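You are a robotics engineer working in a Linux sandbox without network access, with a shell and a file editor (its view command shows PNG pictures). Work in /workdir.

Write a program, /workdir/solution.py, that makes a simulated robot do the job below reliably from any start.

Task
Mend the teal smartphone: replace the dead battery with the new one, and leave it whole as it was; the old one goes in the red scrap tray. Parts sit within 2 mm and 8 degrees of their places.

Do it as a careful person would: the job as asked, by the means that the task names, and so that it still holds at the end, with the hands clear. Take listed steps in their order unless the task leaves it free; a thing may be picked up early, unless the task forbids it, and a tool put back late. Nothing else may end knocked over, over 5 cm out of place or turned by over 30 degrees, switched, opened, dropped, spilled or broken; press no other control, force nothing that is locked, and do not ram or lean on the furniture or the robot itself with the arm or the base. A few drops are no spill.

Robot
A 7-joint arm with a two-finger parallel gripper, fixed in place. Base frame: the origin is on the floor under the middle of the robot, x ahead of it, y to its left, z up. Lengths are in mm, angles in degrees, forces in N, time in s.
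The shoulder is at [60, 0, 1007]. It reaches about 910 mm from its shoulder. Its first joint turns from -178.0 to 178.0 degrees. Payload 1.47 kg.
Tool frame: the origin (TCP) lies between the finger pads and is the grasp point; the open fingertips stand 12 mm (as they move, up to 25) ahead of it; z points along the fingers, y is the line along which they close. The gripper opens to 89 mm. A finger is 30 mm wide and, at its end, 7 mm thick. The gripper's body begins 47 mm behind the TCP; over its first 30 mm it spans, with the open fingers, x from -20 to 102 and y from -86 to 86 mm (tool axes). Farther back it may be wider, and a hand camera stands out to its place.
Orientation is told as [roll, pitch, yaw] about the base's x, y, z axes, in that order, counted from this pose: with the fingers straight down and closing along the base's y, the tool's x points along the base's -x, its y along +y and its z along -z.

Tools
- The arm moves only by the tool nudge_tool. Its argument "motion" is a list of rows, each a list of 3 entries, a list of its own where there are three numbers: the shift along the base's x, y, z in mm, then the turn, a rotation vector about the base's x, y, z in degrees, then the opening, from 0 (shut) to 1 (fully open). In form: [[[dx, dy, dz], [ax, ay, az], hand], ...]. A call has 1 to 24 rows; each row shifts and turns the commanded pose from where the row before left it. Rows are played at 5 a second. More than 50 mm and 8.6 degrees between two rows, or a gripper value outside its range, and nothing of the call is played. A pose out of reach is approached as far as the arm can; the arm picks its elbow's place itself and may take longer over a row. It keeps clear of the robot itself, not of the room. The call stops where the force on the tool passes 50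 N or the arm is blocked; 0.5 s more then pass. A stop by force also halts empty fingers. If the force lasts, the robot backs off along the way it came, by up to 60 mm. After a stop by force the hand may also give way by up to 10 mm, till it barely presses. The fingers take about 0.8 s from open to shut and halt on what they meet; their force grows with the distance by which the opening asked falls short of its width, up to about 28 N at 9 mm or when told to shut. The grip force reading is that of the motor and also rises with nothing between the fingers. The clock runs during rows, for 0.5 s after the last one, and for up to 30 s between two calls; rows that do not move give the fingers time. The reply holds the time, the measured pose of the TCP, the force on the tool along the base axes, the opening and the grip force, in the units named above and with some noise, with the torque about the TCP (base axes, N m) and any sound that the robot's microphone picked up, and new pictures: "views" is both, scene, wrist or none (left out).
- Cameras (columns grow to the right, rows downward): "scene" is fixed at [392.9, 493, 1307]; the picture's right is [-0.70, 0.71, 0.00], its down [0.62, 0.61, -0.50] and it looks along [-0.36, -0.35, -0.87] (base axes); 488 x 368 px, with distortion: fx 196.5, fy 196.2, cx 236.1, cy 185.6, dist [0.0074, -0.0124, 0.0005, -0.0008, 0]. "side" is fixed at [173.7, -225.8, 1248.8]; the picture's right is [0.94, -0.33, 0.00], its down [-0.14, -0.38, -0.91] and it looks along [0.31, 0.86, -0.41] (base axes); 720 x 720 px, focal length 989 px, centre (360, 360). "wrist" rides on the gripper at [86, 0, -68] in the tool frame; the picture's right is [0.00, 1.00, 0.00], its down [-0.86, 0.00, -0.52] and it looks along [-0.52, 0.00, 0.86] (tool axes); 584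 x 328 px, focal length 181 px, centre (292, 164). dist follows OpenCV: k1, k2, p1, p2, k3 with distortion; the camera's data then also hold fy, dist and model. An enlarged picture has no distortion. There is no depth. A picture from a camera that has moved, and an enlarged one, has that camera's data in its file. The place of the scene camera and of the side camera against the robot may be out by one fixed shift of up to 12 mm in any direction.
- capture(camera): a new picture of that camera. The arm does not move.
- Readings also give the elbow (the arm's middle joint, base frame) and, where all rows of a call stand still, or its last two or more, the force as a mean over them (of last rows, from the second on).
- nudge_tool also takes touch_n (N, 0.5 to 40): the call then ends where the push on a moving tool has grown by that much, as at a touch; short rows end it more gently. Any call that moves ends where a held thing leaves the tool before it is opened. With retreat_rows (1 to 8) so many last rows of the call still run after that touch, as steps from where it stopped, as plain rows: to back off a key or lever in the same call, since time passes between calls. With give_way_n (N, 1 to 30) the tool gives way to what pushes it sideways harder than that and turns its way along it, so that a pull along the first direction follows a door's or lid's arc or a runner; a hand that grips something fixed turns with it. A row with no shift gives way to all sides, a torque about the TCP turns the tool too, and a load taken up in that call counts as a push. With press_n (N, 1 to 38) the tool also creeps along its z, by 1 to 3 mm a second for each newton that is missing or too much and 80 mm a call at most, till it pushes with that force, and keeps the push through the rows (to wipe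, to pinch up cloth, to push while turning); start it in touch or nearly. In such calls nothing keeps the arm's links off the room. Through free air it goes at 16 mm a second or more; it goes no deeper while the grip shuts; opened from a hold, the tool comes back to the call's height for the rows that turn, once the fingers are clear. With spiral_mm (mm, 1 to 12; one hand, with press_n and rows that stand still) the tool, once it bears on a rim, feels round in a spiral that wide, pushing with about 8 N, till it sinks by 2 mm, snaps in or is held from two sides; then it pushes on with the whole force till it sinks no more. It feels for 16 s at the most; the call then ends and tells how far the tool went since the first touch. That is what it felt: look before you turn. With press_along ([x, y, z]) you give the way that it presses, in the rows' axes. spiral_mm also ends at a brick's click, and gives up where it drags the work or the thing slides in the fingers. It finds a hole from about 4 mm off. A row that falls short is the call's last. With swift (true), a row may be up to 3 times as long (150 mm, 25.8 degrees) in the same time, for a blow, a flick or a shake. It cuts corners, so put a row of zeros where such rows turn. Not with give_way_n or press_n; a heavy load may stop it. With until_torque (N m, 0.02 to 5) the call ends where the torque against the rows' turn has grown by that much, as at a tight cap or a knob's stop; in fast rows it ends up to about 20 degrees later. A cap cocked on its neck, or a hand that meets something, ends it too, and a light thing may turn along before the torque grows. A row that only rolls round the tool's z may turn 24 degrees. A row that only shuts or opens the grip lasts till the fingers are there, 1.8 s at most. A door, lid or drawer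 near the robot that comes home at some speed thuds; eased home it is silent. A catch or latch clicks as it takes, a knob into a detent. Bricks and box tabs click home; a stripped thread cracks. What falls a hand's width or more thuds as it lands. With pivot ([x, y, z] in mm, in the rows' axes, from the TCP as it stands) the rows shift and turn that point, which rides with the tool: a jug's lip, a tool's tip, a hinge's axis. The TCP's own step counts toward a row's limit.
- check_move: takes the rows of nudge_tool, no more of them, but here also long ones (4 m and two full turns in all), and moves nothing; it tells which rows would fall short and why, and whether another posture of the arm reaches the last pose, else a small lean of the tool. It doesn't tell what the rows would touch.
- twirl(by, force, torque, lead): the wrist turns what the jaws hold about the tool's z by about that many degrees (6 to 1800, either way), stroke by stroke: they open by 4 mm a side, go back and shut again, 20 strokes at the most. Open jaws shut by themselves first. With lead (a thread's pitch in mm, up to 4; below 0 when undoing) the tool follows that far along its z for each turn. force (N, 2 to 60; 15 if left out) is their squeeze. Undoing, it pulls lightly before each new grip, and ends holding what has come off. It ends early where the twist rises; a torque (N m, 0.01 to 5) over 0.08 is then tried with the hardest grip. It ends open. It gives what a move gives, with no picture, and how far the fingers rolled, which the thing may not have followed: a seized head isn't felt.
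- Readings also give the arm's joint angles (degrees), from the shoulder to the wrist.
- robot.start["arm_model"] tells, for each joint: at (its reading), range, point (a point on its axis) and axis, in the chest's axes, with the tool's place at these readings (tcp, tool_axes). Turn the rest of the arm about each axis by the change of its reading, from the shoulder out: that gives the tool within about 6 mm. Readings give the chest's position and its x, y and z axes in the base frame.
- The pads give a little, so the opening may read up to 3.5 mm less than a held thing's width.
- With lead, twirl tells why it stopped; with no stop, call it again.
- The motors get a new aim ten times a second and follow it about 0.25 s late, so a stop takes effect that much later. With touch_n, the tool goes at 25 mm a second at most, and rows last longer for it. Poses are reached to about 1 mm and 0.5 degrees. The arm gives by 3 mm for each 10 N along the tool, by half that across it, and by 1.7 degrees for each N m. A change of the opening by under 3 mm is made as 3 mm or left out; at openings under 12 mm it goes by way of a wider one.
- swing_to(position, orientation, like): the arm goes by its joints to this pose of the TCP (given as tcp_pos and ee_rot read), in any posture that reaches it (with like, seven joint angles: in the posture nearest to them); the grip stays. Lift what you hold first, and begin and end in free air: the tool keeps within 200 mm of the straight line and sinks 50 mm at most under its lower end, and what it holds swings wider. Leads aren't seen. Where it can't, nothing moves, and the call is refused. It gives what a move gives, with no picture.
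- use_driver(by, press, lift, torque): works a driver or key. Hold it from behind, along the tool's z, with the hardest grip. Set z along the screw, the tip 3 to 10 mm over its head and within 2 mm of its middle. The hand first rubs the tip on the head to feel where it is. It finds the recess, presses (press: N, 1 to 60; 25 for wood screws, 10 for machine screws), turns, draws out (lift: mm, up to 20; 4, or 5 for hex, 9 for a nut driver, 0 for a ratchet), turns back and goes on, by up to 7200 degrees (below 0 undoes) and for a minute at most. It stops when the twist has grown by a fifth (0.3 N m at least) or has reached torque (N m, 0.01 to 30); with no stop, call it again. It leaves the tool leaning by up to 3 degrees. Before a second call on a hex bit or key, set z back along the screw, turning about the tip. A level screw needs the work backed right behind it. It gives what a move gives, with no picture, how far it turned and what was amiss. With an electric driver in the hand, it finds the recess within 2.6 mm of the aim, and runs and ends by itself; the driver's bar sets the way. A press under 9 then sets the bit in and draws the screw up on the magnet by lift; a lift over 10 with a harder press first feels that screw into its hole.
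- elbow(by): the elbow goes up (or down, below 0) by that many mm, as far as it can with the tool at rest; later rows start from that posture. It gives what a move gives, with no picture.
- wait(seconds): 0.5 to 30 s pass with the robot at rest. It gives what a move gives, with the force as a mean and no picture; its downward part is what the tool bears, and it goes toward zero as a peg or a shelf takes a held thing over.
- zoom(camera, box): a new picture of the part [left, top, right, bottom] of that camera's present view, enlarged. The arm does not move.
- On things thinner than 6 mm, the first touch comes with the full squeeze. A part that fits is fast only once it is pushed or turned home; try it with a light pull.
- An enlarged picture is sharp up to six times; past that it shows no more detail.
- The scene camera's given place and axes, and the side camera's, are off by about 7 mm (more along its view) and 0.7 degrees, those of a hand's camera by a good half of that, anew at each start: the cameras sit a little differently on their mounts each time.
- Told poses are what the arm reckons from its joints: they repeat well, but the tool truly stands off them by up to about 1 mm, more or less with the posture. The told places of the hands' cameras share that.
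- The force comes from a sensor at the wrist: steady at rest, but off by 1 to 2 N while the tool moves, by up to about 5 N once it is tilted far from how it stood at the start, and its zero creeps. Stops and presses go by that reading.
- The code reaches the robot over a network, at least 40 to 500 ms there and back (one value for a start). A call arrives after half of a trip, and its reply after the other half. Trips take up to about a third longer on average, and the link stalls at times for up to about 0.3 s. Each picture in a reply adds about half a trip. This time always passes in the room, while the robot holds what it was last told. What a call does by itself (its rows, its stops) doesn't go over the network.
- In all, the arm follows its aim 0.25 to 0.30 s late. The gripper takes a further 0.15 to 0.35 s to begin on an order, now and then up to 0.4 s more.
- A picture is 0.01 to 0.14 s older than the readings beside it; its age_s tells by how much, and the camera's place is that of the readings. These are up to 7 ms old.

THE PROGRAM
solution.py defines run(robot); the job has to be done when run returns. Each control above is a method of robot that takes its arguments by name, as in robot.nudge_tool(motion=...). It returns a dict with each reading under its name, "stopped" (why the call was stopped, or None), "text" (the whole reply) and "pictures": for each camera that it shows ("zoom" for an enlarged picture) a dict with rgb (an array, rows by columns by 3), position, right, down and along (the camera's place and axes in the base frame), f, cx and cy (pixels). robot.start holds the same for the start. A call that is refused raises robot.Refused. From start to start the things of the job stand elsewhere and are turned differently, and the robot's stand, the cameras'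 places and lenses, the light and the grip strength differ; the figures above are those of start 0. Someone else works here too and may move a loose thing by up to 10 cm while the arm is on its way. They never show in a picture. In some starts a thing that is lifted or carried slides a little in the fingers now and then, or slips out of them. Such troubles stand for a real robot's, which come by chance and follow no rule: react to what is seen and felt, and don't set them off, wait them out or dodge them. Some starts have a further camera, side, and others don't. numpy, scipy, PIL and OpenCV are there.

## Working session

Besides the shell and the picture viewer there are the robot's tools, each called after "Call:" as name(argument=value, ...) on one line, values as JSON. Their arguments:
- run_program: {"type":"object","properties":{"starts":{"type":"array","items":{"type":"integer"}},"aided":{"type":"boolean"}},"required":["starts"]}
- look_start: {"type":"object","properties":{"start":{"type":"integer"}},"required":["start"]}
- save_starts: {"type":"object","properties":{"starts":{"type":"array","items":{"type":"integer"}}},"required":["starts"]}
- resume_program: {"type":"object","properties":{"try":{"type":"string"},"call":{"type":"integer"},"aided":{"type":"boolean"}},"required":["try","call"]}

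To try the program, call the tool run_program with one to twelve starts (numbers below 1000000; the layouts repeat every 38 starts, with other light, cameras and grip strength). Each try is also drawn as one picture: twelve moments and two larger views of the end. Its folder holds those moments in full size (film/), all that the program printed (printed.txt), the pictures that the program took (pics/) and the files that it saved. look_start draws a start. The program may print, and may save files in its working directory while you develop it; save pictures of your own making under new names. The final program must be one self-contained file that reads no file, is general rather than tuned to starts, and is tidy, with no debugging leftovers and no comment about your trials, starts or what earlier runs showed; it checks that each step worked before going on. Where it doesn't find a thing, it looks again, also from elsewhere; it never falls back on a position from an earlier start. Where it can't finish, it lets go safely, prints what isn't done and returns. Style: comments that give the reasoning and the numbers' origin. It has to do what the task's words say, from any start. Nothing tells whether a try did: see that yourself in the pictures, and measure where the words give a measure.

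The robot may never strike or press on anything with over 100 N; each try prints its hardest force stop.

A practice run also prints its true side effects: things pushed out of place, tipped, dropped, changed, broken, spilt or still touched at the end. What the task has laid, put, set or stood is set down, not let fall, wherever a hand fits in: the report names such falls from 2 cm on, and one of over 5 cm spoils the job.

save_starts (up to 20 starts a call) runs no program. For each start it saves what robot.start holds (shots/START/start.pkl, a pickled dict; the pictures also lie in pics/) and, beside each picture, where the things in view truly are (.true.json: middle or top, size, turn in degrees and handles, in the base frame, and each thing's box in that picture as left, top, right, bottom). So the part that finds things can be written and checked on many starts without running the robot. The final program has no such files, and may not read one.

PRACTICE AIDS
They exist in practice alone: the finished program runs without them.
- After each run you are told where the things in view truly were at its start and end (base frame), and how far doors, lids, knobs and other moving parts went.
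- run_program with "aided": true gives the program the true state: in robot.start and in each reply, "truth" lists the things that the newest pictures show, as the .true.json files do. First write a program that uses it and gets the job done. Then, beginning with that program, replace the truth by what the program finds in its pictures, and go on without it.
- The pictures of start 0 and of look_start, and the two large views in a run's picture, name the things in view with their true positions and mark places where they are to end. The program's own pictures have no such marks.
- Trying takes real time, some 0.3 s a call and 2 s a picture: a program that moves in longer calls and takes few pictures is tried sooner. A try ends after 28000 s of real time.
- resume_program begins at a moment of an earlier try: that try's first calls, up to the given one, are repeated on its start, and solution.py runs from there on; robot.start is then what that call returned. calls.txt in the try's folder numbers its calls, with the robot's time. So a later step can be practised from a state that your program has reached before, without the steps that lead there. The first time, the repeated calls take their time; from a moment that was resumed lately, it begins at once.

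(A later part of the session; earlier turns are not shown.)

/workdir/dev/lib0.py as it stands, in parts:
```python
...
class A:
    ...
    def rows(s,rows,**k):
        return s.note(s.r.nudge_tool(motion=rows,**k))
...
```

View /workdir/runs/058_start137/film.png

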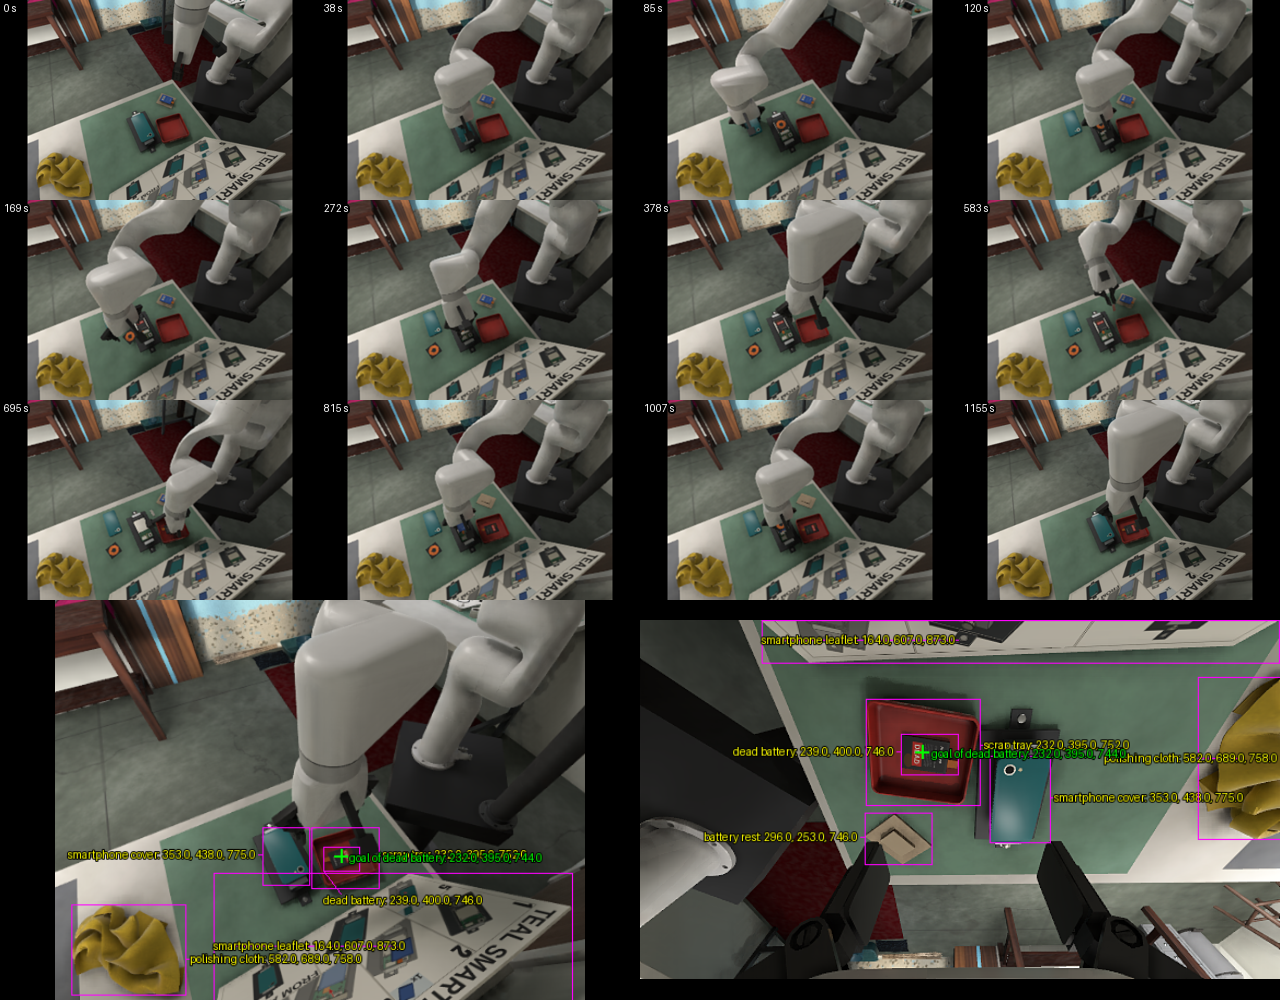

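Call:
run_program(starts=[28,29,30,31,32,33,34,35,36,37], aided=false)

```text
start 28: the program ran to its end; ended at 779 s after 462 calls; force stops 0; side effects: none; picture: runs/059_start28/film.png
truly, at the start (base frame, mm): new battery middle [405.0, 392.0, 754.0], turned 75.0 degrees; smartphone cover middle [460.0, 545.0, 775.0], turned 45.0 degrees; red scrap tray top [307.0, 477.0, 744.0], turned 45.0 degrees; battery rest middle [411.0, 390.0, 746.0], turned 75.0 degrees
truly, at the end (base frame, mm): new battery middle [463.0, 541.0, 773.0], turned 45.0 degrees; smartphone cover middle [460.0, 545.0, 775.0], turned 45.0 degrees; dead battery middle [313.0, 483.0, 746.0], turned -45.0 degrees; red scrap tray top [307.0, 477.0, 744.0], turned 45.0 degrees; scrap tray middle [307.0, 477.0, 752.0], turned 45.0 degrees; battery rest middle [411.0, 390.0, 746.0], turned 75.0 degrees; smartphone leaflet middle [251.0, 707.0, 873.0], turned 41.0 degrees; polishing cloth middle [688.0, 795.0, 758.0], its own corners [[743.0, 783.0, 741.0], [731.0, 862.0, 751.0], [561.0, 791.0, 741.0], [702.0, 734.0, 741.0]], 24% lying open
Done: find the phone
Done: calibrate the hand camera
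Done: take off the cover
Setback (take out the coil plate): it slipped out of the fingers
Done: take out the coil plate
Setback (take out the connector bracket): it slipped out of the fingers
Done: take out the connector bracket
Done: put the dead battery in the scrap tray
Done: fit the new battery
Done: refit the connector bracket
Done: refit the coil plate
Done: refit the cover
Done: see that the dead battery is still in the tray
Done: stand clear

start 29: the program ran to its end; ended at 563 s after 421 calls; force stops 0; side effects: none; picture: runs/059_start29/film.png
truly, at the start (base frame, mm): new battery middle [452.0, 354.0, 754.0], turned 12.0 degrees; smartphone cover middle [460.0, 544.0, 775.0], turned 45.0 degrees; red scrap tray top [343.0, 494.0, 744.0], turned -52.0 degrees; battery rest middle [454.0, 348.0, 746.0], turned 12.0 degrees; scrap tray middle [343.0, 494.0, 752.0], turned -52.0 degrees; smartphone leaflet middle [289.0, 724.0, 873.0], turned 49.0 degrees
truly, at the end (base frame, mm): new battery middle [463.0, 541.0, 773.0], turned 45.0 degrees; smartphone cover middle [460.0, 544.0, 775.0], turned 45.0 degrees; dead battery middle [347.0, 497.0, 746.0], turned -52.0 degrees; red scrap tray top [343.0, 494.0, 744.0], turned -52.0 degrees; scrap tray middle [343.0, 494.0, 752.0], turned -52.0 degrees; smartphone leaflet middle [289.0, 724.0, 873.0], turned 49.0 degrees; battery rest middle [454.0, 348.0, 746.0], turned 12.0 degrees; polishing cloth middle [688.0, 795.0, 758.0], its own corners [[743.0, 783.0, 741.0], [731.0, 862.0, 751.0], [561.0, 791.0, 741.0], [703.0, 734.0, 741.0]], 24% lying open
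Done: find the phone
Done: calibrate the hand camera
Done: take off the cover
Done: take out the coil plate
Done: take out the connector bracket
Done: put the dead battery in the scrap tray
Done: fit the new battery
Done: refit the connector bracket
Done: refit the coil plate
Done: refit the cover
Done: see that the dead battery is still in the tray
Done: stand clear

start 30: the program ran to its end; ended at 627 s after 415 calls; force stops 0; side effects: none; picture: runs/059_start30/film.png
truly, at the start (base frame, mm): new battery middle [454.0, 386.0, 754.0], turned 45.0 degrees; smartphone cover middle [460.0, 545.0, 775.0], turned 45.0 degrees; red scrap tray top [336.0, 484.0, 744.0], turned -24.0 degrees; scrap tray middle [336.0, 484.0, 752.0], turned -24.0 degrees; battery rest middle [458.0, 381.0, 746.0], turned 45.0 degrees
truly, at the end (base frame, mm): new battery middle [463.0, 541.0, 773.0], turned 45.0 degrees; smartphone cover middle [460.0, 545.0, 775.0], turned 45.0 degrees; dead battery middle [338.0, 487.0, 746.0], turned -25.0 degrees; red scrap tray top [336.0, 484.0, 744.0], turned -24.0 degrees; scrap tray middle [336.0, 484.0, 752.0], turned -24.0 degrees; smartphone leaflet middle [288.0, 730.0, 873.0], turned 47.0 degrees; battery rest middle [458.0, 381.0, 746.0], turned 45.0 degrees; polishing cloth middle [688.0, 795.0, 758.0], its own corners [[743.0, 783.0, 741.0], [731.0, 862.0, 751.0], [561.0, 791.0, 741.0], [702.0, 734.0, 741.0]], 24% lying open
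Done: find the phone
Done: calibrate the hand camera
Done: take off the cover
Done: take out the coil plate
Done: take out the connector bracket
Done: put the dead battery in the scrap tray
Done: fit the new battery
Done: refit the connector bracket
Done: refit the coil plate
Done: refit the cover
Done: see that the dead battery is still in the tray
Done: stand clear

start 31: the program ran to its end; ended at 683 s after 425 calls; force stops 0; side effects: none; picture: runs/059_start31/film.png
truly, at the start (base frame, mm): new battery middle [450.0, 379.0, 754.0], turned 13.0 degrees; smartphone cover middle [495.0, 509.0, 775.0], turned 45.0 degrees; red scrap tray top [343.0, 442.0, 744.0], turned 45.0 degrees; battery rest middle [452.0, 373.0, 746.0], turned 13.0 degrees; scrap tray middle [343.0, 442.0, 752.0], turned 45.0 degrees
truly, at the end (base frame, mm): new battery middle [499.0, 505.0, 773.0], turned 45.0 degrees; smartphone cover middle [495.0, 509.0, 775.0], turned 45.0 degrees; dead battery middle [345.0, 443.0, 746.0], turned -45.0 degrees; red scrap tray top [343.0, 442.0, 744.0], turned 45.0 degrees; scrap tray middle [343.0, 442.0, 752.0], turned 45.0 degrees; battery rest middle [452.0, 373.0, 746.0], turned 13.0 degrees; smartphone leaflet middle [349.0, 730.0, 873.0], turned 49.0 degrees; polishing cloth middle [723.0, 760.0, 758.0], its own corners [[779.0, 748.0, 741.0], [766.0, 827.0, 751.0], [596.0, 755.0, 741.0], [738.0, 699.0, 741.0]], 24% lying open
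Done: find the phone
Done: calibrate the hand camera
Done: take off the cover
Done: take out the coil plate
Done: take out the connector bracket
Done: put the dead battery in the scrap tray
Done: fit the new battery
Done: refit the connector bracket
Done: refit the coil plate
Done: refit the cover
Done: see that the dead battery is still in the tray
Done: stand clear

start 32: the program ran to its end; ended at 631 s after 440 calls; force stops 0; side effects: none; picture: runs/059_start32/film.png
truly, at the start (base frame, mm): new battery middle [253.0, 413.0, 754.0], turned 28.0 degrees; smartphone cover middle [283.0, 580.0, 775.0], turned 45.0 degrees; red scrap tray top [131.0, 513.0, 744.0], turned 45.0 degrees; battery rest middle [256.0, 407.0, 746.0], turned 28.0 degrees; scrap tray middle [131.0, 513.0, 752.0], turned 45.0 degrees
truly, at the end (base frame, mm): new battery middle [287.0, 576.0, 773.0], turned 45.0 degrees; smartphone cover middle [283.0, 580.0, 775.0], turned 45.0 degrees; dead battery middle [127.0, 508.0, 746.0], turned -45.0 degrees; red scrap tray top [131.0, 513.0, 744.0], turned 45.0 degrees; scrap tray middle [131.0, 513.0, 752.0], turned 45.0 degrees; battery rest middle [256.0, 407.0, 746.0], turned 28.0 degrees; smartphone leaflet middle [132.0, 807.0, 873.0], turned 45.0 degrees; polishing cloth middle [511.0, 831.0, 758.0], its own corners [[567.0, 819.0, 741.0], [554.0, 898.0, 751.0], [384.0, 826.0, 741.0], [526.0, 770.0, 741.0]], 24% lying open
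Done: find the phone
Done: calibrate the hand camera
Done: take off the cover
Done: take out the coil plate
Done: take out the connector bracket
Done: put the dead battery in the scrap tray
Done: fit the new battery
Done: refit the connector bracket
Done: refit the coil plate
Done: refit the cover
Done: see that the dead battery is still in the tray
Done: stand clear

start 33: the program ran to its end; ended at 565 s after 438 calls; force stops 0; side effects: none; picture: runs/059_start33/film.png
truly, at the start (base frame, mm): new battery middle [462.0, 378.0, 754.0], turned 69.0 degrees; smartphone cover middle [460.0, 545.0, 775.0], turned 45.0 degrees; red scrap tray top [353.0, 487.0, 744.0], turned -54.0 degrees; scrap tray middle [353.0, 487.0, 752.0], turned -54.0 degrees; smartphone leaflet middle [315.0, 769.0, 873.0], turned 51.0 degrees; door lever middle [-165.0, 502.0, 1021.0], turned to -0.0 degrees (shut 0.0, open 40.0); battery rest middle [468.0, 375.0, 746.0], turned 69.0 degrees
truly, at the end (base frame, mm): new battery middle [464.0, 541.0, 773.0], turned 45.0 degrees; smartphone cover middle [460.0, 545.0, 775.0], turned 45.0 degrees; dead battery middle [357.0, 490.0, 746.0], turned -54.0 degrees; red scrap tray top [353.0, 487.0, 744.0], turned -54.0 degrees; scrap tray middle [353.0, 487.0, 752.0], turned -54.0 degrees; battery rest middle [468.0, 375.0, 746.0], turned 69.0 degrees; smartphone leaflet middle [315.0, 769.0, 873.0], turned 51.0 degrees; polishing cloth middle [688.0, 795.0, 758.0], its own corners [[743.0, 783.0, 741.0], [731.0, 862.0, 751.0], [561.0, 791.0, 741.0], [702.0, 734.0, 741.0]], 24% lying open
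truly, parts that move: door lever turns from 0 (shut) to 40 (open) degrees: -0 at the start, -0 to -0 on the way, -0 at the end
Done: find the phone
Done: calibrate the hand camera
Done: take off the cover
Done: take out the coil plate
Done: take out the connector bracket
Done: put the dead battery in the scrap tray
Done: fit the new battery
Done: refit the connector bracket
Done: refit the coil plate
Done: refit the cover
Done: see that the dead battery is still in the tray
Done: stand clear

start 34: the program ran to its end; ended at 528 s after 416 calls; force stops 0; side effects: none; picture: runs/059_start34/film.png
truly, at the start (base frame, mm): new battery middle [414.0, 383.0, 754.0], turned 35.0 degrees; smartphone cover middle [389.0, 545.0, 775.0], turned 45.0 degrees; red scrap tray top [237.0, 477.0, 744.0], turned 45.0 degrees; battery rest middle [417.0, 378.0, 746.0], turned 35.0 degrees; scrap tray middle [237.0, 477.0, 752.0], turned 45.0 degrees
truly, at the end (base frame, mm): new battery middle [393.0, 540.0, 773.0], turned 45.0 degrees; smartphone cover middle [389.0, 545.0, 775.0], turned 45.0 degrees; dead battery middle [238.0, 478.0, 746.0], turned -45.0 degrees; red scrap tray top [237.0, 477.0, 744.0], turned 45.0 degrees; scrap tray middle [237.0, 477.0, 752.0], turned 45.0 degrees; battery rest middle [417.0, 378.0, 746.0], turned 35.0 degrees; smartphone leaflet middle [236.0, 771.0, 873.0], turned 44.0 degrees; polishing cloth middle [617.0, 795.0, 758.0], its own corners [[673.0, 783.0, 741.0], [660.0, 862.0, 751.0], [490.0, 791.0, 741.0], [632.0, 734.0, 741.0]], 24% lying open
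Done: find the phone
Done: calibrate the hand camera
Done: take off the cover
Done: take out the coil plate
Done: take out the connector bracket
Done: put the dead battery in the scrap tray
Done: fit the new battery
Done: refit the connector bracket
Done: refit the coil plate
Done: refit the cover
Done: see that the dead battery is still in the tray
Done: stand clear

start 35: the program ran to its end; ended at 882 s after 537 calls; force stops 0; side effects: none; picture: runs/059_start35/film.png
truly, at the start (base frame, mm): new battery middle [381.0, 323.0, 754.0], turned 45.0 degrees; smartphone cover middle [424.0, 438.0, 775.0], turned 45.0 degrees; red scrap tray top [272.0, 371.0, 744.0], turned 45.0 degrees; scrap tray middle [272.0, 371.0, 752.0], turned 45.0 degrees; smartphone leaflet middle [259.0, 639.0, 873.0], turned 43.0 degrees; battery rest middle [385.0, 319.0, 746.0], turned 45.0 degrees; door lever middle [-200.0, 396.0, 1021.0], turned to -0.0 degrees (shut 0.0, open 40.0)
truly, at the end (base frame, mm): new battery middle [428.0, 434.0, 773.0], turned 45.0 degrees; smartphone cover middle [424.0, 438.0, 775.0], turned 45.0 degrees; dead battery middle [273.0, 372.0, 746.0], turned -45.0 degrees; red scrap tray top [272.0, 371.0, 744.0], turned 45.0 degrees; scrap tray middle [272.0, 371.0, 752.0], turned 45.0 degrees; battery rest middle [385.0, 319.0, 746.0], turned 45.0 degrees; smartphone leaflet middle [259.0, 639.0, 873.0], turned 43.0 degrees; polishing cloth middle [652.0, 689.0, 758.0], its own corners [[708.0, 677.0, 741.0], [695.0, 756.0, 751.0], [525.0, 685.0, 741.0], [667.0, 628.0, 741.0]], 24% lying open
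truly, parts that move: door lever turns from 0 (shut) to 40 (open) degrees: -0 at the start, -0 to -0 on the way, -0 at the end
Done: find the phone
Done: calibrate the hand camera
Done: take off the cover
Done: take out the coil plate
Done: take out the connector bracket
Done: put the dead battery in the scrap tray
Done: fit the new battery
Setback (refit the connector bracket): it slipped out of the fingers
Done: refit the connector bracket
Done: refit the coil plate
Done: refit the cover
Done: see that the dead battery is still in the tray
Done: stand clear

start 36: the program ran to its end; ended at 705 s after 433 calls; force stops 0; side effects: none; picture: runs/059_start36/film.png
truly, at the start (base frame, mm): new battery middle [293.0, 425.0, 754.0], turned 50.0 degrees; smartphone cover middle [353.0, 580.0, 775.0], turned 45.0 degrees; red scrap tray top [201.0, 513.0, 744.0], turned 45.0 degrees; scrap tray middle [201.0, 513.0, 752.0], turned 45.0 degrees; battery rest middle [298.0, 421.0, 746.0], turned 50.0 degrees; smartphone leaflet middle [205.0, 804.0, 873.0], turned 47.0 degrees; door lever middle [-271.0, 538.0, 1021.0], turned to -0.0 degrees (shut 0.0, open 40.0)
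truly, at the end (base frame, mm): new battery middle [357.0, 576.0, 773.0], turned 45.0 degrees; smartphone cover middle [353.0, 580.0, 775.0], turned 45.0 degrees; dead battery middle [202.0, 513.0, 746.0], turned -45.0 degrees; red scrap tray top [201.0, 513.0, 744.0], turned 45.0 degrees; scrap tray middle [201.0, 513.0, 752.0], turned 45.0 degrees; battery rest middle [298.0, 421.0, 746.0], turned 50.0 degrees; smartphone leaflet middle [205.0, 804.0, 873.0], turned 47.0 degrees; polishing cloth middle [582.0, 831.0, 758.0], its own corners [[637.0, 819.0, 741.0], [625.0, 898.0, 751.0], [454.0, 826.0, 741.0], [596.0, 770.0, 741.0]], 24% lying open
truly, parts that move: door lever turns from 0 (shut) to 40 (open) degrees: -0 at the start, -0 to -0 on the way, -0 at the end
Done: find the phone
Done: calibrate the hand camera
Done: take off the cover
Done: take out the coil plate
Setback (take out the connector bracket): it slipped out of the fingers
Done: take out the connector bracket
Done: put the dead battery in the scrap tray
Done: fit the new battery
Done: refit the connector bracket
Done: refit the coil plate
Done: refit the cover
Done: see that the dead battery is still in the tray
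Done: stand clear

start 37: the program ran to its end; ended at 526 s after 415 calls; force stops 0; side effects: none; picture: runs/059_start37/film.png
truly, at the start (base frame, mm): new battery middle [308.0, 424.0, 754.0], turned 68.0 degrees; smartphone cover middle [353.0, 580.0, 775.0], turned 45.0 degrees; red scrap tray top [201.0, 513.0, 744.0], turned 45.0 degrees; door lever middle [-271.0, 538.0, 1021.0], turned to -0.0 degrees (shut 0.0, open 40.0); scrap tray middle [201.0, 513.0, 752.0], turned 45.0 degrees; door middle [-475.0, 334.0, 999.0], turned to 0.0 degrees (shut 0.0, open 100.0)
truly, at the end (base frame, mm): new battery middle [358.0, 576.0, 773.0], turned 45.0 degrees; smartphone cover middle [353.0, 580.0, 775.0], turned 45.0 degrees; dead battery middle [202.0, 513.0, 746.0], turned -45.0 degrees; red scrap tray top [201.0, 513.0, 744.0], turned 45.0 degrees; scrap tray middle [201.0, 513.0, 752.0], turned 45.0 degrees; battery rest middle [314.0, 422.0, 746.0], turned 68.0 degrees; smartphone leaflet middle [149.0, 745.0, 873.0], turned 45.0 degrees; polishing cloth middle [582.0, 831.0, 758.0], its own corners [[637.0, 819.0, 741.0], [625.0, 898.0, 751.0], [454.0, 826.0, 741.0], [596.0, 770.0, 741.0]], 24% lying open
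truly, parts that move: door lever turns from 0 (shut) to 40 (open) degrees: -0 at the start, -0 to -0 on the way, -0 at the end; door turns from 0 (shut) to 100 (open) degrees: 0 at the start, 0 to 0 on the way, 0 at the end
Done: find the phone
Done: calibrate the hand camera
Done: take off the cover
Done: take out the coil plate
Done: take out the connector bracket
Done: put the dead battery in the scrap tray
Done: fit the new battery
Done: refit the connector bracket
Done: refit the coil plate
Done: refit the cover
Done: see that the dead battery is still in the tray
Done: stand clear
```

```bash
cd /workdir && cp solution.py src_v6/final_solution.py.txt && ls runs/059_start28 && ls runs/059_start28/pics | tail -40 && tail -130 runs/059_start37/calls.txt | cut -c1-150 | grep -n -E "zoom|capture" ; cat dev/crop.py; ls dev
```

```text
calls.txt
film
film.png
pics
printed.txt
solution.py
388_wrist.json
388_wrist.png
390_zoom.json
390_zoom.png
391_wrist.json
391_wrist.png
407_zoom.json
407_zoom.png
408_zoom.json
408_zoom.png
429_zoom.json
429_zoom.png
430_zoom.json
430_zoom.png
440_wrist.json
440_wrist.png
442_wrist.json
442_wrist.png
445_wrist.json
445_wrist.png
447_zoom.json
447_zoom.png
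448_wrist.json
448_wrist.png
469_zoom.json
469_zoom.png
471_zoom.json
471_zoom.png
495_zoom.json
495_zoom.png
506_wrist.json
506_wrist.png
508_wrist.json
508_wrist.png
510_wrist.json
510_wrist.png
512_zoom.json
512_zoom.png
514_wrist.json
514_wrist.png
3:288 376.0 s capture
5:290 377.7 s capture
7:292 379.6 s capture
9:294 381.3 s zoom
10:295 381.5 s capture
23:308 398.5 s zoom
24:309 398.6 s zoom
47:332 424.6 s zoom
48:333 424.8 s zoom
58:343 438.6 s capture
60:345 440.3 s capture
62:347 442.2 s capture
64:349 445.8 s zoom
65:350 445.9 s capture
79:364 466.5 s zoom
81:366 467.9 s zoom
112:397 502.4 s zoom
122:407 515.4 s capture
124:409 517.1 s capture
126:411 519.0 s capture
128:413 522.6 s zoom
130:415 526.0 s capture
exec(open('/workdir/dev/off.py').read())
# crop.py half r,s,n,u,v,z ...
half=float(sys.argv[1]); ims=[]
for a in sys.argv[2:]:
    r,s,n,u,v,z=map(float,a.split(',')); r,s,n=int(r),int(s),int(n)
    V=views(r,s) if (r,s) not in _V else _V[r,s]; _V[r,s]=V; k=max(k for k in V if k<=n); w=V[k]
    P=apply(phone(r,s),[(u,v,z)]); q=project(w,P)[0]; sc=w.focal/np.linalg.norm(P[0]-w.eye)
    f=200/(half*sc); M=np.array([[f,0,200-f*q[0]],[0,f,200-f*q[1]]])
    im=cv2.warpAffine(np.clip(w.rgb,0,255).astype(np.uint8),M,(400,400),flags=cv2.INTER_CUBIC); cv2.putText(im,f'{r}/{s}/{k}',(4,14),0,.5,(255,255,0)); ims.append(im)
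save(ims,3)
ba.py
br.py
build.sh
chg.py
chg2.py
core.py
crop.py
drops.py
e1.py
e2.py
e3.py
e4.py
e5.py
e6.py
e7.py
e8.py
e9.py
ed.py
edge.py
edgebuild.sh
fk.py
holdv.py
hooks.py
lg.sh
lib0.py
mapv.py
measure.py
metro.py
mont.py
moves.py
off.py
resumebuild.py
room.py
s1.py
s2.py
s3.py
s4.py
sheet.py
sl.py
sl2.py
slipbuild.sh
slips.py
st.py
sunk.py
t1.py
t2.py
t3.py
t4.py
t5.py
t6.py
tight.py
twoview.py
vis.py
zm.py
```

View /workdir/runs/059_start28/film.png

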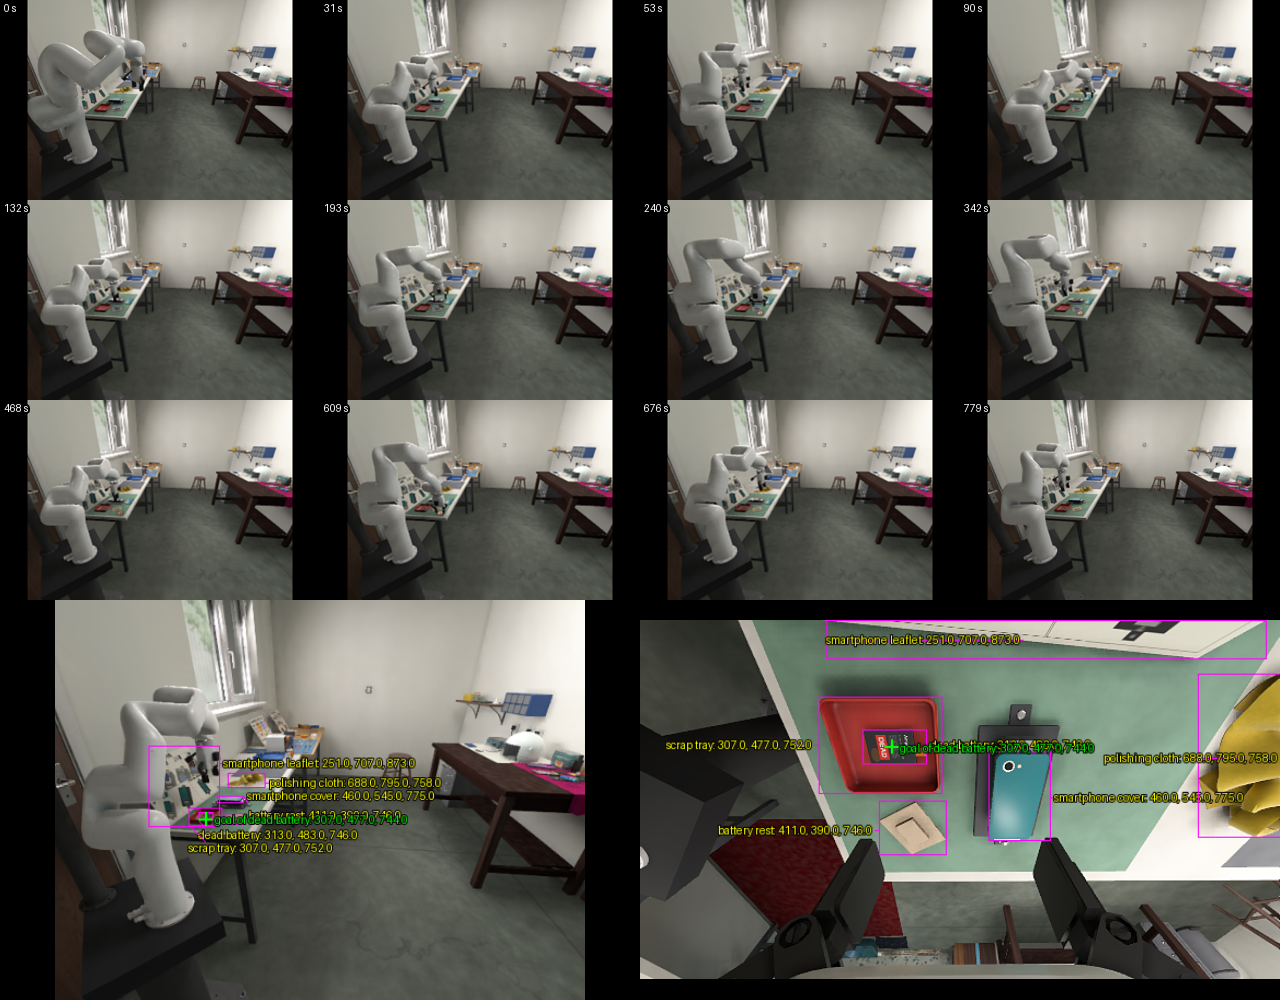

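```bash
cd /workdir && cat > dev/inside.py <<'E'
# inside.py RUN start... : per try, the battery check, the last look at the inside, and the closed phone
import sys,glob,json,re,cv2,numpy as np
run=int(sys.argv[1]); rows=[]
for s in sys.argv[2:]:
    d=f'/workdir/runs/{run:03d}_start{s}/pics'
    z=sorted(glob.glob(d+'/*_zoom.png'),key=lambda p:int(re.findall(r'(\d+)_zoom',p)[0]))
    ims=[]
    for p in (z[-7],z[-6],z[-2]):
        im=cv2.imread(p); im=cv2.resize(im,(int(im.shape[1]*190/im.shape[0]),190),interpolation=cv2.INTER_AREA)
        w=im.shape[1]; im=np.ascontiguousarray(im[:,w//2-125:w//2+125])
        cv2.putText(im,f'{s} {p.split("/")[-1][:3]}',(4,14),0,.5,(0,255,255)); ims.append(im)
    rows.append(np.hstack(ims))
if len(rows)%2: rows.append(0*rows[0])
cv2.imwrite('/workdir/pics/inside.png',np.vstack([np.hstack(rows[k:k+2]) for k in range(0,len(rows),2)]))
E
python3 dev/inside.py 59 28 29 30 31 32 33 34 35 36 37
```

```text
(no output)
```

View /workdir/pics/inside.png

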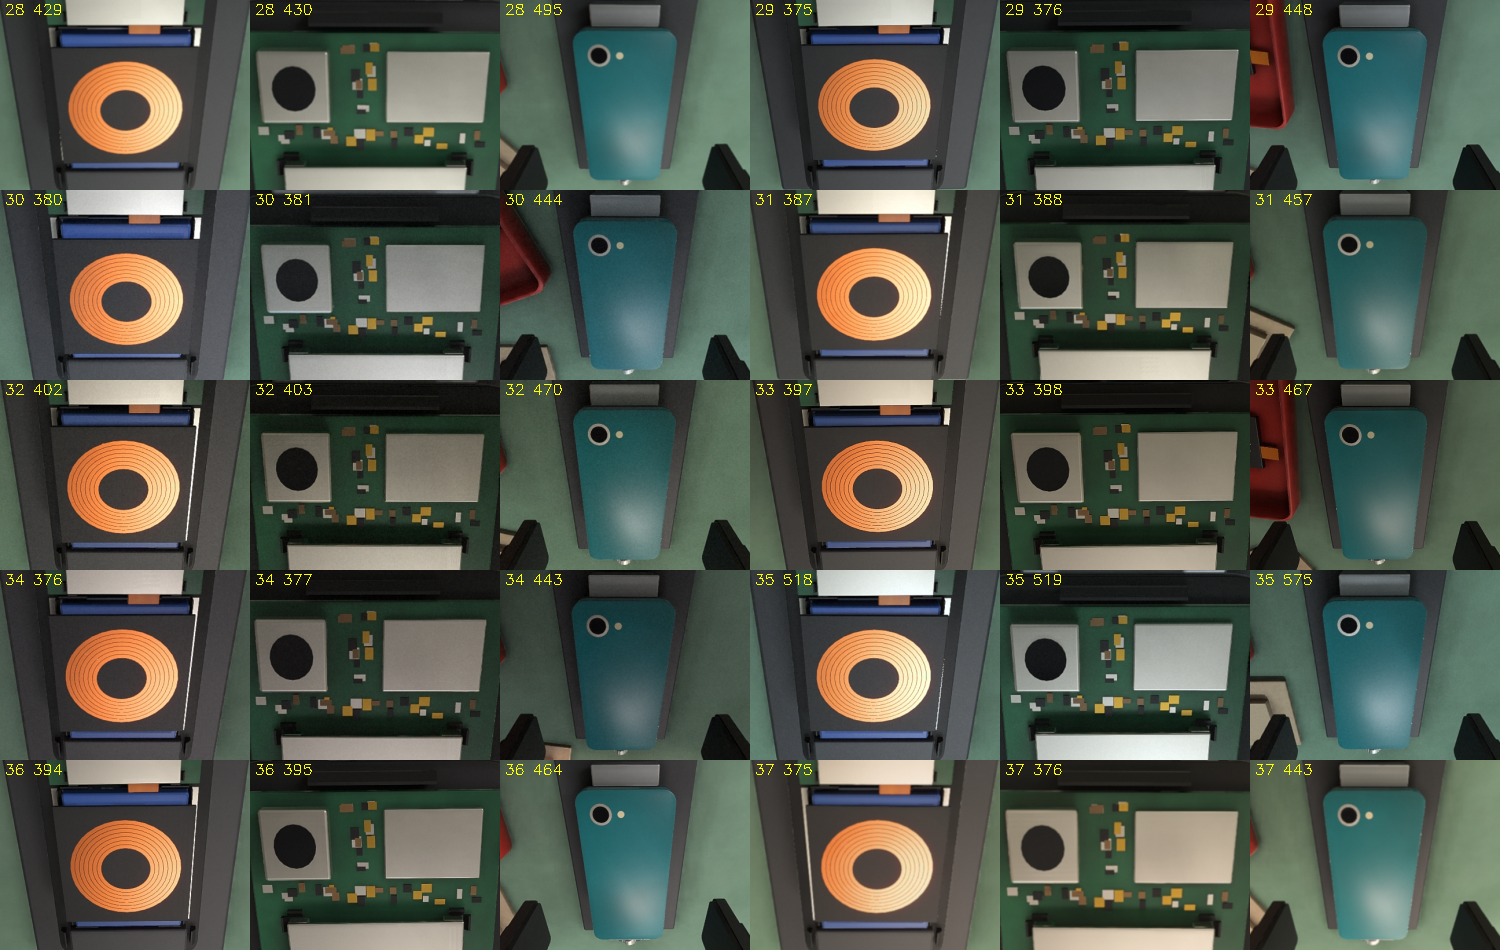

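Call:
run_program(starts=[218,219,220,221,222,223,224,225,226,227,228,229], aided=false)

```text
start 218: the program ran to its end; ended at 964 s after 584 calls; force stops 0; side effects: none; picture: runs/060_start218/film.png
truly, at the start (base frame, mm): new battery middle [405.0, 392.0, 754.0], turned 75.0 degrees; smartphone cover middle [460.0, 545.0, 775.0], turned 45.0 degrees; red scrap tray top [307.0, 477.0, 744.0], turned 45.0 degrees
truly, at the end (base frame, mm): new battery middle [464.0, 541.0, 773.0], turned 45.0 degrees; smartphone cover middle [460.0, 545.0, 775.0], turned 45.0 degrees; dead battery middle [309.0, 479.0, 746.0], turned -45.0 degrees; red scrap tray top [308.0, 477.0, 744.0], turned 45.0 degrees; scrap tray middle [308.0, 477.0, 752.0], turned 45.0 degrees; battery rest middle [414.0, 389.0, 746.0], turned 74.0 degrees; smartphone leaflet middle [251.0, 707.0, 873.0], turned 41.0 degrees; polishing cloth middle [688.0, 795.0, 758.0], its own corners [[743.0, 783.0, 741.0], [731.0, 862.0, 751.0], [561.0, 791.0, 741.0], [702.0, 734.0, 741.0]], 24% lying open
Done: find the phone
Done: calibrate the hand camera
Done: take off the cover
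Done: take out the coil plate
Done: take out the connector bracket
Done: put the dead battery in the scrap tray
Setback (fit the new battery): it slipped out of the fingers
Setback (fit the new battery): the fingers do not get down beside it
Setback (fit the new battery): the fingers do not close on it
Setback (fit the new battery): it is hemmed in
Done: fit the new battery
Done: refit the connector bracket
Done: refit the coil plate
Done: refit the cover
Done: see that the dead battery is still in the tray
Done: stand clear

start 219: the program ran to its end; ended at 576 s after 411 calls; force stops 0; side effects: none; picture: runs/060_start219/film.png
truly, at the start (base frame, mm): new battery middle [452.0, 354.0, 754.0], turned 12.0 degrees; smartphone cover middle [460.0, 545.0, 775.0], turned 45.0 degrees; red scrap tray top [343.0, 494.0, 744.0], turned -52.0 degrees; battery rest middle [454.0, 348.0, 746.0], turned 12.0 degrees; scrap tray middle [343.0, 494.0, 752.0], turned -52.0 degrees
truly, at the end (base frame, mm): new battery middle [463.0, 541.0, 773.0], turned 45.0 degrees; smartphone cover middle [460.0, 545.0, 775.0], turned 45.0 degrees; dead battery middle [348.0, 498.0, 746.0], turned -52.0 degrees; red scrap tray top [343.0, 494.0, 744.0], turned -52.0 degrees; scrap tray middle [343.0, 494.0, 752.0], turned -52.0 degrees; smartphone leaflet middle [289.0, 724.0, 873.0], turned 49.0 degrees; battery rest middle [454.0, 348.0, 746.0], turned 12.0 degrees; polishing cloth middle [688.0, 795.0, 758.0], its own corners [[743.0, 783.0, 741.0], [731.0, 862.0, 751.0], [561.0, 791.0, 741.0], [702.0, 734.0, 741.0]], 24% lying open
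Done: find the phone
Done: calibrate the hand camera
Done: take off the cover
Done: take out the coil plate
Done: take out the connector bracket
Done: put the dead battery in the scrap tray
Done: fit the new battery
Done: refit the connector bracket
Done: refit the coil plate
Done: refit the cover
Done: see that the dead battery is still in the tray
Done: stand clear

start 220: the program ran to its end; ended at 633 s after 426 calls; force stops 0; side effects: none; picture: runs/060_start220/film.png
truly, at the start (base frame, mm): new battery middle [454.0, 386.0, 754.0], turned 45.0 degrees; smartphone cover middle [460.0, 545.0, 775.0], turned 45.0 degrees; red scrap tray top [336.0, 484.0, 744.0], turned -24.0 degrees
truly, at the end (base frame, mm): new battery middle [464.0, 541.0, 773.0], turned 45.0 degrees; smartphone cover middle [460.0, 545.0, 775.0], turned 45.0 degrees; dead battery middle [339.0, 491.0, 746.0], turned -24.0 degrees; red scrap tray top [336.0, 484.0, 744.0], turned -24.0 degrees; scrap tray middle [336.0, 484.0, 752.0], turned -24.0 degrees; smartphone leaflet middle [288.0, 730.0, 873.0], turned 47.0 degrees; battery rest middle [458.0, 381.0, 746.0], turned 45.0 degrees; polishing cloth middle [688.0, 795.0, 758.0], its own corners [[743.0, 783.0, 741.0], [731.0, 862.0, 751.0], [561.0, 791.0, 741.0], [702.0, 734.0, 741.0]], 24% lying open
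Done: find the phone
Done: calibrate the hand camera
Done: take off the cover
Done: take out the coil plate
Done: take out the connector bracket
Done: put the dead battery in the scrap tray
Done: fit the new battery
Done: refit the connector bracket
Done: refit the coil plate
Done: refit the cover
Done: see that the dead battery is still in the tray
Done: stand clear

start 221: the program ran to its end; ended at 613 s after 422 calls; force stops 0; side effects: none; picture: runs/060_start221/film.png
truly, at the start (base frame, mm): new battery middle [450.0, 380.0, 754.0], turned 13.0 degrees; smartphone cover middle [495.0, 509.0, 775.0], turned 45.0 degrees; red scrap tray top [343.0, 442.0, 744.0], turned 45.0 degrees; scrap tray middle [343.0, 442.0, 752.0], turned 45.0 degrees; battery rest middle [452.0, 373.0, 746.0], turned 13.0 degrees; smartphone leaflet middle [349.0, 730.0, 873.0], turned 49.0 degrees
truly, at the end (base frame, mm): new battery middle [499.0, 505.0, 773.0], turned 45.0 degrees; smartphone cover middle [495.0, 509.0, 775.0], turned 45.0 degrees; dead battery middle [344.0, 443.0, 746.0], turned -45.0 degrees; red scrap tray top [343.0, 442.0, 744.0], turned 45.0 degrees; scrap tray middle [343.0, 442.0, 752.0], turned 45.0 degrees; battery rest middle [452.0, 373.0, 746.0], turned 13.0 degrees; smartphone leaflet middle [349.0, 730.0, 873.0], turned 49.0 degrees; polishing cloth middle [723.0, 760.0, 758.0], its own corners [[779.0, 748.0, 741.0], [766.0, 827.0, 751.0], [596.0, 755.0, 741.0], [738.0, 699.0, 741.0]], 24% lying open
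Done: find the phone
Done: calibrate the hand camera
Done: take off the cover
Done: take out the coil plate
Done: take out the connector bracket
Done: put the dead battery in the scrap tray
Done: fit the new battery
Done: refit the connector bracket
Done: refit the coil plate
Done: refit the cover
Done: see that the dead battery is still in the tray
Done: stand clear

start 222: the program ran to its end; ended at 645 s after 489 calls; force stops 0; side effects: none; picture: runs/060_start222/film.png
truly, at the start (base frame, mm): new battery middle [253.0, 413.0, 754.0], turned 28.0 degrees; smartphone cover middle [283.0, 580.0, 775.0], turned 45.0 degrees; red scrap tray top [131.0, 513.0, 744.0], turned 45.0 degrees; door lever middle [-342.0, 538.0, 1021.0], turned to -0.0 degrees (shut 0.0, open 40.0); scrap tray middle [131.0, 513.0, 752.0], turned 45.0 degrees
truly, at the end (base frame, mm): new battery middle [287.0, 576.0, 773.0], turned 45.0 degrees; smartphone cover middle [283.0, 580.0, 775.0], turned 45.0 degrees; dead battery middle [137.0, 518.0, 746.0], turned -45.0 degrees; red scrap tray top [131.0, 513.0, 744.0], turned 45.0 degrees; scrap tray middle [131.0, 513.0, 752.0], turned 45.0 degrees; battery rest middle [256.0, 407.0, 746.0], turned 28.0 degrees; smartphone leaflet middle [132.0, 807.0, 873.0], turned 45.0 degrees; polishing cloth middle [511.0, 831.0, 758.0], its own corners [[567.0, 819.0, 741.0], [554.0, 898.0, 751.0], [384.0, 826.0, 741.0], [526.0, 770.0, 741.0]], 24% lying open
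truly, parts that move: door lever turns from 0 (shut) to 40 (open) degrees: -0 at the start, -0 to -0 on the way, -0 at the end
Done: find the phone
Done: calibrate the hand camera
Done: take off the cover
Done: take out the coil plate
Done: take out the connector bracket
Done: put the dead battery in the scrap tray
Done: fit the new battery
Done: refit the connector bracket
Done: refit the coil plate
Setback (refit the cover): the fingers do not close on it
Setback (refit the cover): it is out of reach
Done: refit the cover
Done: see that the dead battery is still in the tray
Done: stand clear

start 223: the program ran to its end; ended at 581 s after 409 calls; force stops 0; side effects: none; picture: runs/060_start223/film.png
truly, at the start (base frame, mm): new battery middle [462.0, 378.0, 754.0], turned 69.0 degrees; smartphone cover middle [460.0, 545.0, 775.0], turned 45.0 degrees; red scrap tray top [353.0, 487.0, 744.0], turned -54.0 degrees; door lever middle [-165.0, 502.0, 1021.0], turned to -0.0 degrees (shut 0.0, open 40.0); scrap tray middle [353.0, 487.0, 752.0], turned -54.0 degrees; smartphone leaflet middle [315.0, 769.0, 873.0], turned 51.0 degrees
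truly, at the end (base frame, mm): new battery middle [463.0, 541.0, 773.0], turned 45.0 degrees; smartphone cover middle [460.0, 545.0, 775.0], turned 45.0 degrees; dead battery middle [357.0, 490.0, 746.0], turned -54.0 degrees; red scrap tray top [353.0, 487.0, 744.0], turned -54.0 degrees; scrap tray middle [353.0, 487.0, 752.0], turned -54.0 degrees; battery rest middle [468.0, 375.0, 746.0], turned 69.0 degrees; smartphone leaflet middle [315.0, 769.0, 873.0], turned 51.0 degrees; polishing cloth middle [688.0, 795.0, 758.0], its own corners [[743.0, 783.0, 741.0], [731.0, 862.0, 751.0], [561.0, 791.0, 741.0], [702.0, 734.0, 741.0]], 24% lying open
truly, parts that move: door lever turns from 0 (shut) to 40 (open) degrees: -0 at the start, -0 to -0 on the way, -0 at the end
Done: find the phone
Done: calibrate the hand camera
Done: take off the cover
Done: take out the coil plate
Done: take out the connector bracket
Done: put the dead battery in the scrap tray
Done: fit the new battery
Done: refit the connector bracket
Done: refit the coil plate
Done: refit the cover
Done: see that the dead battery is still in the tray
Done: stand clear

start 224: the program ran to its end; ended at 568 s after 423 calls; force stops 0; side effects: none; picture: runs/060_start224/film.png
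truly, at the start (base frame, mm): new battery middle [414.0, 383.0, 754.0], turned 35.0 degrees; smartphone cover middle [389.0, 545.0, 775.0], turned 45.0 degrees; red scrap tray top [237.0, 477.0, 744.0], turned 45.0 degrees; scrap tray middle [237.0, 477.0, 752.0], turned 45.0 degrees; battery rest middle [417.0, 378.0, 746.0], turned 35.0 degrees; smartphone leaflet middle [236.0, 771.0, 873.0], turned 44.0 degrees
truly, at the end (base frame, mm): new battery middle [393.0, 541.0, 773.0], turned 45.0 degrees; smartphone cover middle [389.0, 545.0, 775.0], turned 45.0 degrees; dead battery middle [237.0, 478.0, 746.0], turned -45.0 degrees; red scrap tray top [237.0, 477.0, 744.0], turned 45.0 degrees; scrap tray middle [237.0, 477.0, 752.0], turned 45.0 degrees; battery rest middle [417.0, 378.0, 746.0], turned 35.0 degrees; smartphone leaflet middle [236.0, 771.0, 873.0], turned 44.0 degrees; polishing cloth middle [617.0, 795.0, 758.0], its own corners [[673.0, 783.0, 741.0], [660.0, 862.0, 751.0], [490.0, 791.0, 741.0], [632.0, 734.0, 741.0]], 24% lying open
Done: find the phone
Done: calibrate the hand camera
Done: take off the cover
Done: take out the coil plate
Done: take out the connector bracket
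Done: put the dead battery in the scrap tray
Done: fit the new battery
Done: refit the connector bracket
Done: refit the coil plate
Done: refit the cover
Done: see that the dead battery is still in the tray
Done: stand clear

start 225: the program ran to its end; ended at 518 s after 407 calls; force stops 0; side effects: none; picture: runs/060_start225/film.png
truly, at the start (base frame, mm): new battery middle [381.0, 323.0, 754.0], turned 45.0 degrees; smartphone cover middle [424.0, 438.0, 775.0], turned 45.0 degrees; red scrap tray top [272.0, 371.0, 744.0], turned 45.0 degrees
truly, at the end (base frame, mm): new battery middle [428.0, 434.0, 773.0], turned 45.0 degrees; smartphone cover middle [424.0, 438.0, 775.0], turned 45.0 degrees; dead battery middle [271.0, 370.0, 746.0], turned -45.0 degrees; red scrap tray top [272.0, 371.0, 744.0], turned 45.0 degrees; scrap tray middle [272.0, 371.0, 752.0], turned 45.0 degrees; battery rest middle [385.0, 319.0, 746.0], turned 45.0 degrees; smartphone leaflet middle [259.0, 639.0, 873.0], turned 43.0 degrees; polishing cloth middle [652.0, 689.0, 758.0], its own corners [[708.0, 677.0, 741.0], [695.0, 756.0, 751.0], [525.0, 685.0, 741.0], [667.0, 628.0, 741.0]], 24% lying open
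Done: find the phone
Done: calibrate the hand camera
Done: take off the cover
Done: take out the coil plate
Done: take out the connector bracket
Done: put the dead battery in the scrap tray
Done: fit the new battery
Done: refit the connector bracket
Done: refit the coil plate
Done: refit the cover
Done: see that the dead battery is still in the tray
Done: stand clear

start 226: the program ran to its end; ended at 697 s after 425 calls; force stops 0; side effects: none; picture: runs/060_start226/film.png
truly, at the start (base frame, mm): new battery middle [293.0, 425.0, 754.0], turned 50.0 degrees; smartphone cover middle [354.0, 580.0, 775.0], turned 45.0 degrees; red scrap tray top [202.0, 513.0, 744.0], turned 45.0 degrees; battery rest middle [298.0, 421.0, 746.0], turned 50.0 degrees
truly, at the end (base frame, mm): new battery middle [358.0, 576.0, 773.0], turned 45.0 degrees; smartphone cover middle [354.0, 580.0, 775.0], turned 45.0 degrees; dead battery middle [208.0, 519.0, 746.0], turned -45.0 degrees; red scrap tray top [202.0, 513.0, 744.0], turned 45.0 degrees; scrap tray middle [202.0, 513.0, 752.0], turned 45.0 degrees; battery rest middle [298.0, 421.0, 746.0], turned 50.0 degrees; smartphone leaflet middle [206.0, 804.0, 873.0], turned 47.0 degrees; polishing cloth middle [582.0, 830.0, 758.0], its own corners [[637.0, 819.0, 741.0], [625.0, 898.0, 751.0], [455.0, 826.0, 741.0], [597.0, 770.0, 741.0]], 24% lying open
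Done: find the phone
Done: calibrate the hand camera
Done: take off the cover
Done: take out the coil plate
Done: take out the connector bracket
Done: put the dead battery in the scrap tray
Done: fit the new battery
Done: refit the connector bracket
Done: refit the coil plate
Done: refit the cover
Done: see that the dead battery is still in the tray
Done: stand clear

start 227: the program ran to its end; ended at 717 s after 420 calls; force stops 0; side effects: none; picture: runs/060_start227/film.png
truly, at the start (base frame, mm): new battery middle [308.0, 424.0, 754.0], turned 68.0 degrees; smartphone cover middle [354.0, 580.0, 775.0], turned 45.0 degrees; red scrap tray top [202.0, 513.0, 744.0], turned 45.0 degrees; battery rest middle [314.0, 422.0, 746.0], turned 68.0 degrees; scrap tray middle [202.0, 513.0, 752.0], turned 45.0 degrees
truly, at the end (base frame, mm): new battery middle [358.0, 576.0, 773.0], turned 45.0 degrees; smartphone cover middle [354.0, 580.0, 775.0], turned 45.0 degrees; dead battery middle [202.0, 514.0, 746.0], turned -45.0 degrees; red scrap tray top [202.0, 513.0, 744.0], turned 45.0 degrees; scrap tray middle [202.0, 513.0, 752.0], turned 45.0 degrees; battery rest middle [314.0, 422.0, 746.0], turned 68.0 degrees; smartphone leaflet middle [150.0, 745.0, 873.0], turned 45.0 degrees; polishing cloth middle [582.0, 830.0, 758.0], its own corners [[637.0, 819.0, 741.0], [625.0, 898.0, 751.0], [455.0, 826.0, 741.0], [597.0, 770.0, 741.0]], 24% lying open
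Done: find the phone
Done: calibrate the hand camera
Done: take off the cover
Done: take out the coil plate
Done: take out the connector bracket
Done: put the dead battery in the scrap tray
Done: fit the new battery
Done: refit the connector bracket
Done: refit the coil plate
Done: refit the cover
Done: see that the dead battery is still in the tray
Done: stand clear

start 228: the program ran to its end; ended at 627 s after 418 calls; force stops 0; side effects: none; picture: runs/060_start228/film.png
truly, at the start (base frame, mm): new battery middle [343.0, 417.0, 754.0], turned 56.0 degrees; smartphone cover middle [424.0, 580.0, 775.0], turned 45.0 degrees; red scrap tray top [272.0, 513.0, 744.0], turned 45.0 degrees; battery rest middle [348.0, 414.0, 746.0], turned 56.0 degrees; scrap tray middle [272.0, 513.0, 752.0], turned 45.0 degrees
truly, at the end (base frame, mm): new battery middle [428.0, 576.0, 773.0], turned 45.0 degrees; smartphone cover middle [424.0, 580.0, 775.0], turned 45.0 degrees; dead battery middle [274.0, 513.0, 746.0], turned -45.0 degrees; red scrap tray top [272.0, 513.0, 744.0], turned 45.0 degrees; scrap tray middle [272.0, 513.0, 752.0], turned 45.0 degrees; battery rest middle [348.0, 414.0, 746.0], turned 56.0 degrees; smartphone leaflet middle [247.0, 794.0, 873.0], turned 46.0 degrees; polishing cloth middle [652.0, 831.0, 758.0], its own corners [[708.0, 819.0, 741.0], [695.0, 898.0, 751.0], [525.0, 826.0, 741.0], [667.0, 770.0, 741.0]], 24% lying open
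Done: find the phone
Done: calibrate the hand camera
Done: take off the cover
Done: take out the coil plate
Done: take out the connector bracket
Done: put the dead battery in the scrap tray
Done: fit the new battery
Done: refit the connector bracket
Done: refit the coil plate
Done: refit the cover
Done: see that the dead battery is still in the tray
Done: stand clear

start 229: the program ran to its end; ended at 922 s after 581 calls; force stops 0; side effects: none; picture: runs/060_start229/film.png
truly, at the start (base frame, mm): new battery middle [348.0, 428.0, 754.0], turned 60.0 degrees; smartphone cover middle [353.0, 580.0, 775.0], turned 45.0 degrees; red scrap tray top [228.0, 550.0, 744.0], turned -42.0 degrees; scrap tray middle [228.0, 550.0, 752.0], turned -42.0 degrees; battery rest middle [354.0, 425.0, 746.0], turned 60.0 degrees
truly, at the end (base frame, mm): new battery middle [357.0, 576.0, 773.0], turned 45.0 degrees; smartphone cover middle [353.0, 580.0, 775.0], turned 45.0 degrees; dead battery middle [232.0, 555.0, 746.0], turned -42.0 degrees; red scrap tray top [227.0, 550.0, 744.0], turned -42.0 degrees; scrap tray middle [227.0, 550.0, 752.0], turned -42.0 degrees; battery rest middle [353.0, 423.0, 746.0], turned 62.0 degrees; smartphone leaflet middle [228.0, 833.0, 873.0], turned 49.0 degrees; polishing cloth middle [582.0, 831.0, 758.0], its own corners [[637.0, 819.0, 741.0], [625.0, 898.0, 751.0], [454.0, 826.0, 741.0], [596.0, 770.0, 741.0]], 24% lying open
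Done: find the phone
Done: calibrate the hand camera
Done: take off the cover
Done: take out the coil plate
Done: take out the connector bracket
Done: put the dead battery in the scrap tray
Setback (fit the new battery): it slipped out of the fingers
Setback (fit the new battery): the fingers do not get down beside it
Setback (fit the new battery): the fingers do not get down beside it
Setback (fit the new battery): it is hemmed in
Setback (fit the new battery): it slipped out of the fingers
Done: fit the new battery
Done: refit the connector bracket
Done: refit the coil plate
Done: refit the cover
Done: see that the dead battery is still in the tray
Done: stand clear
```

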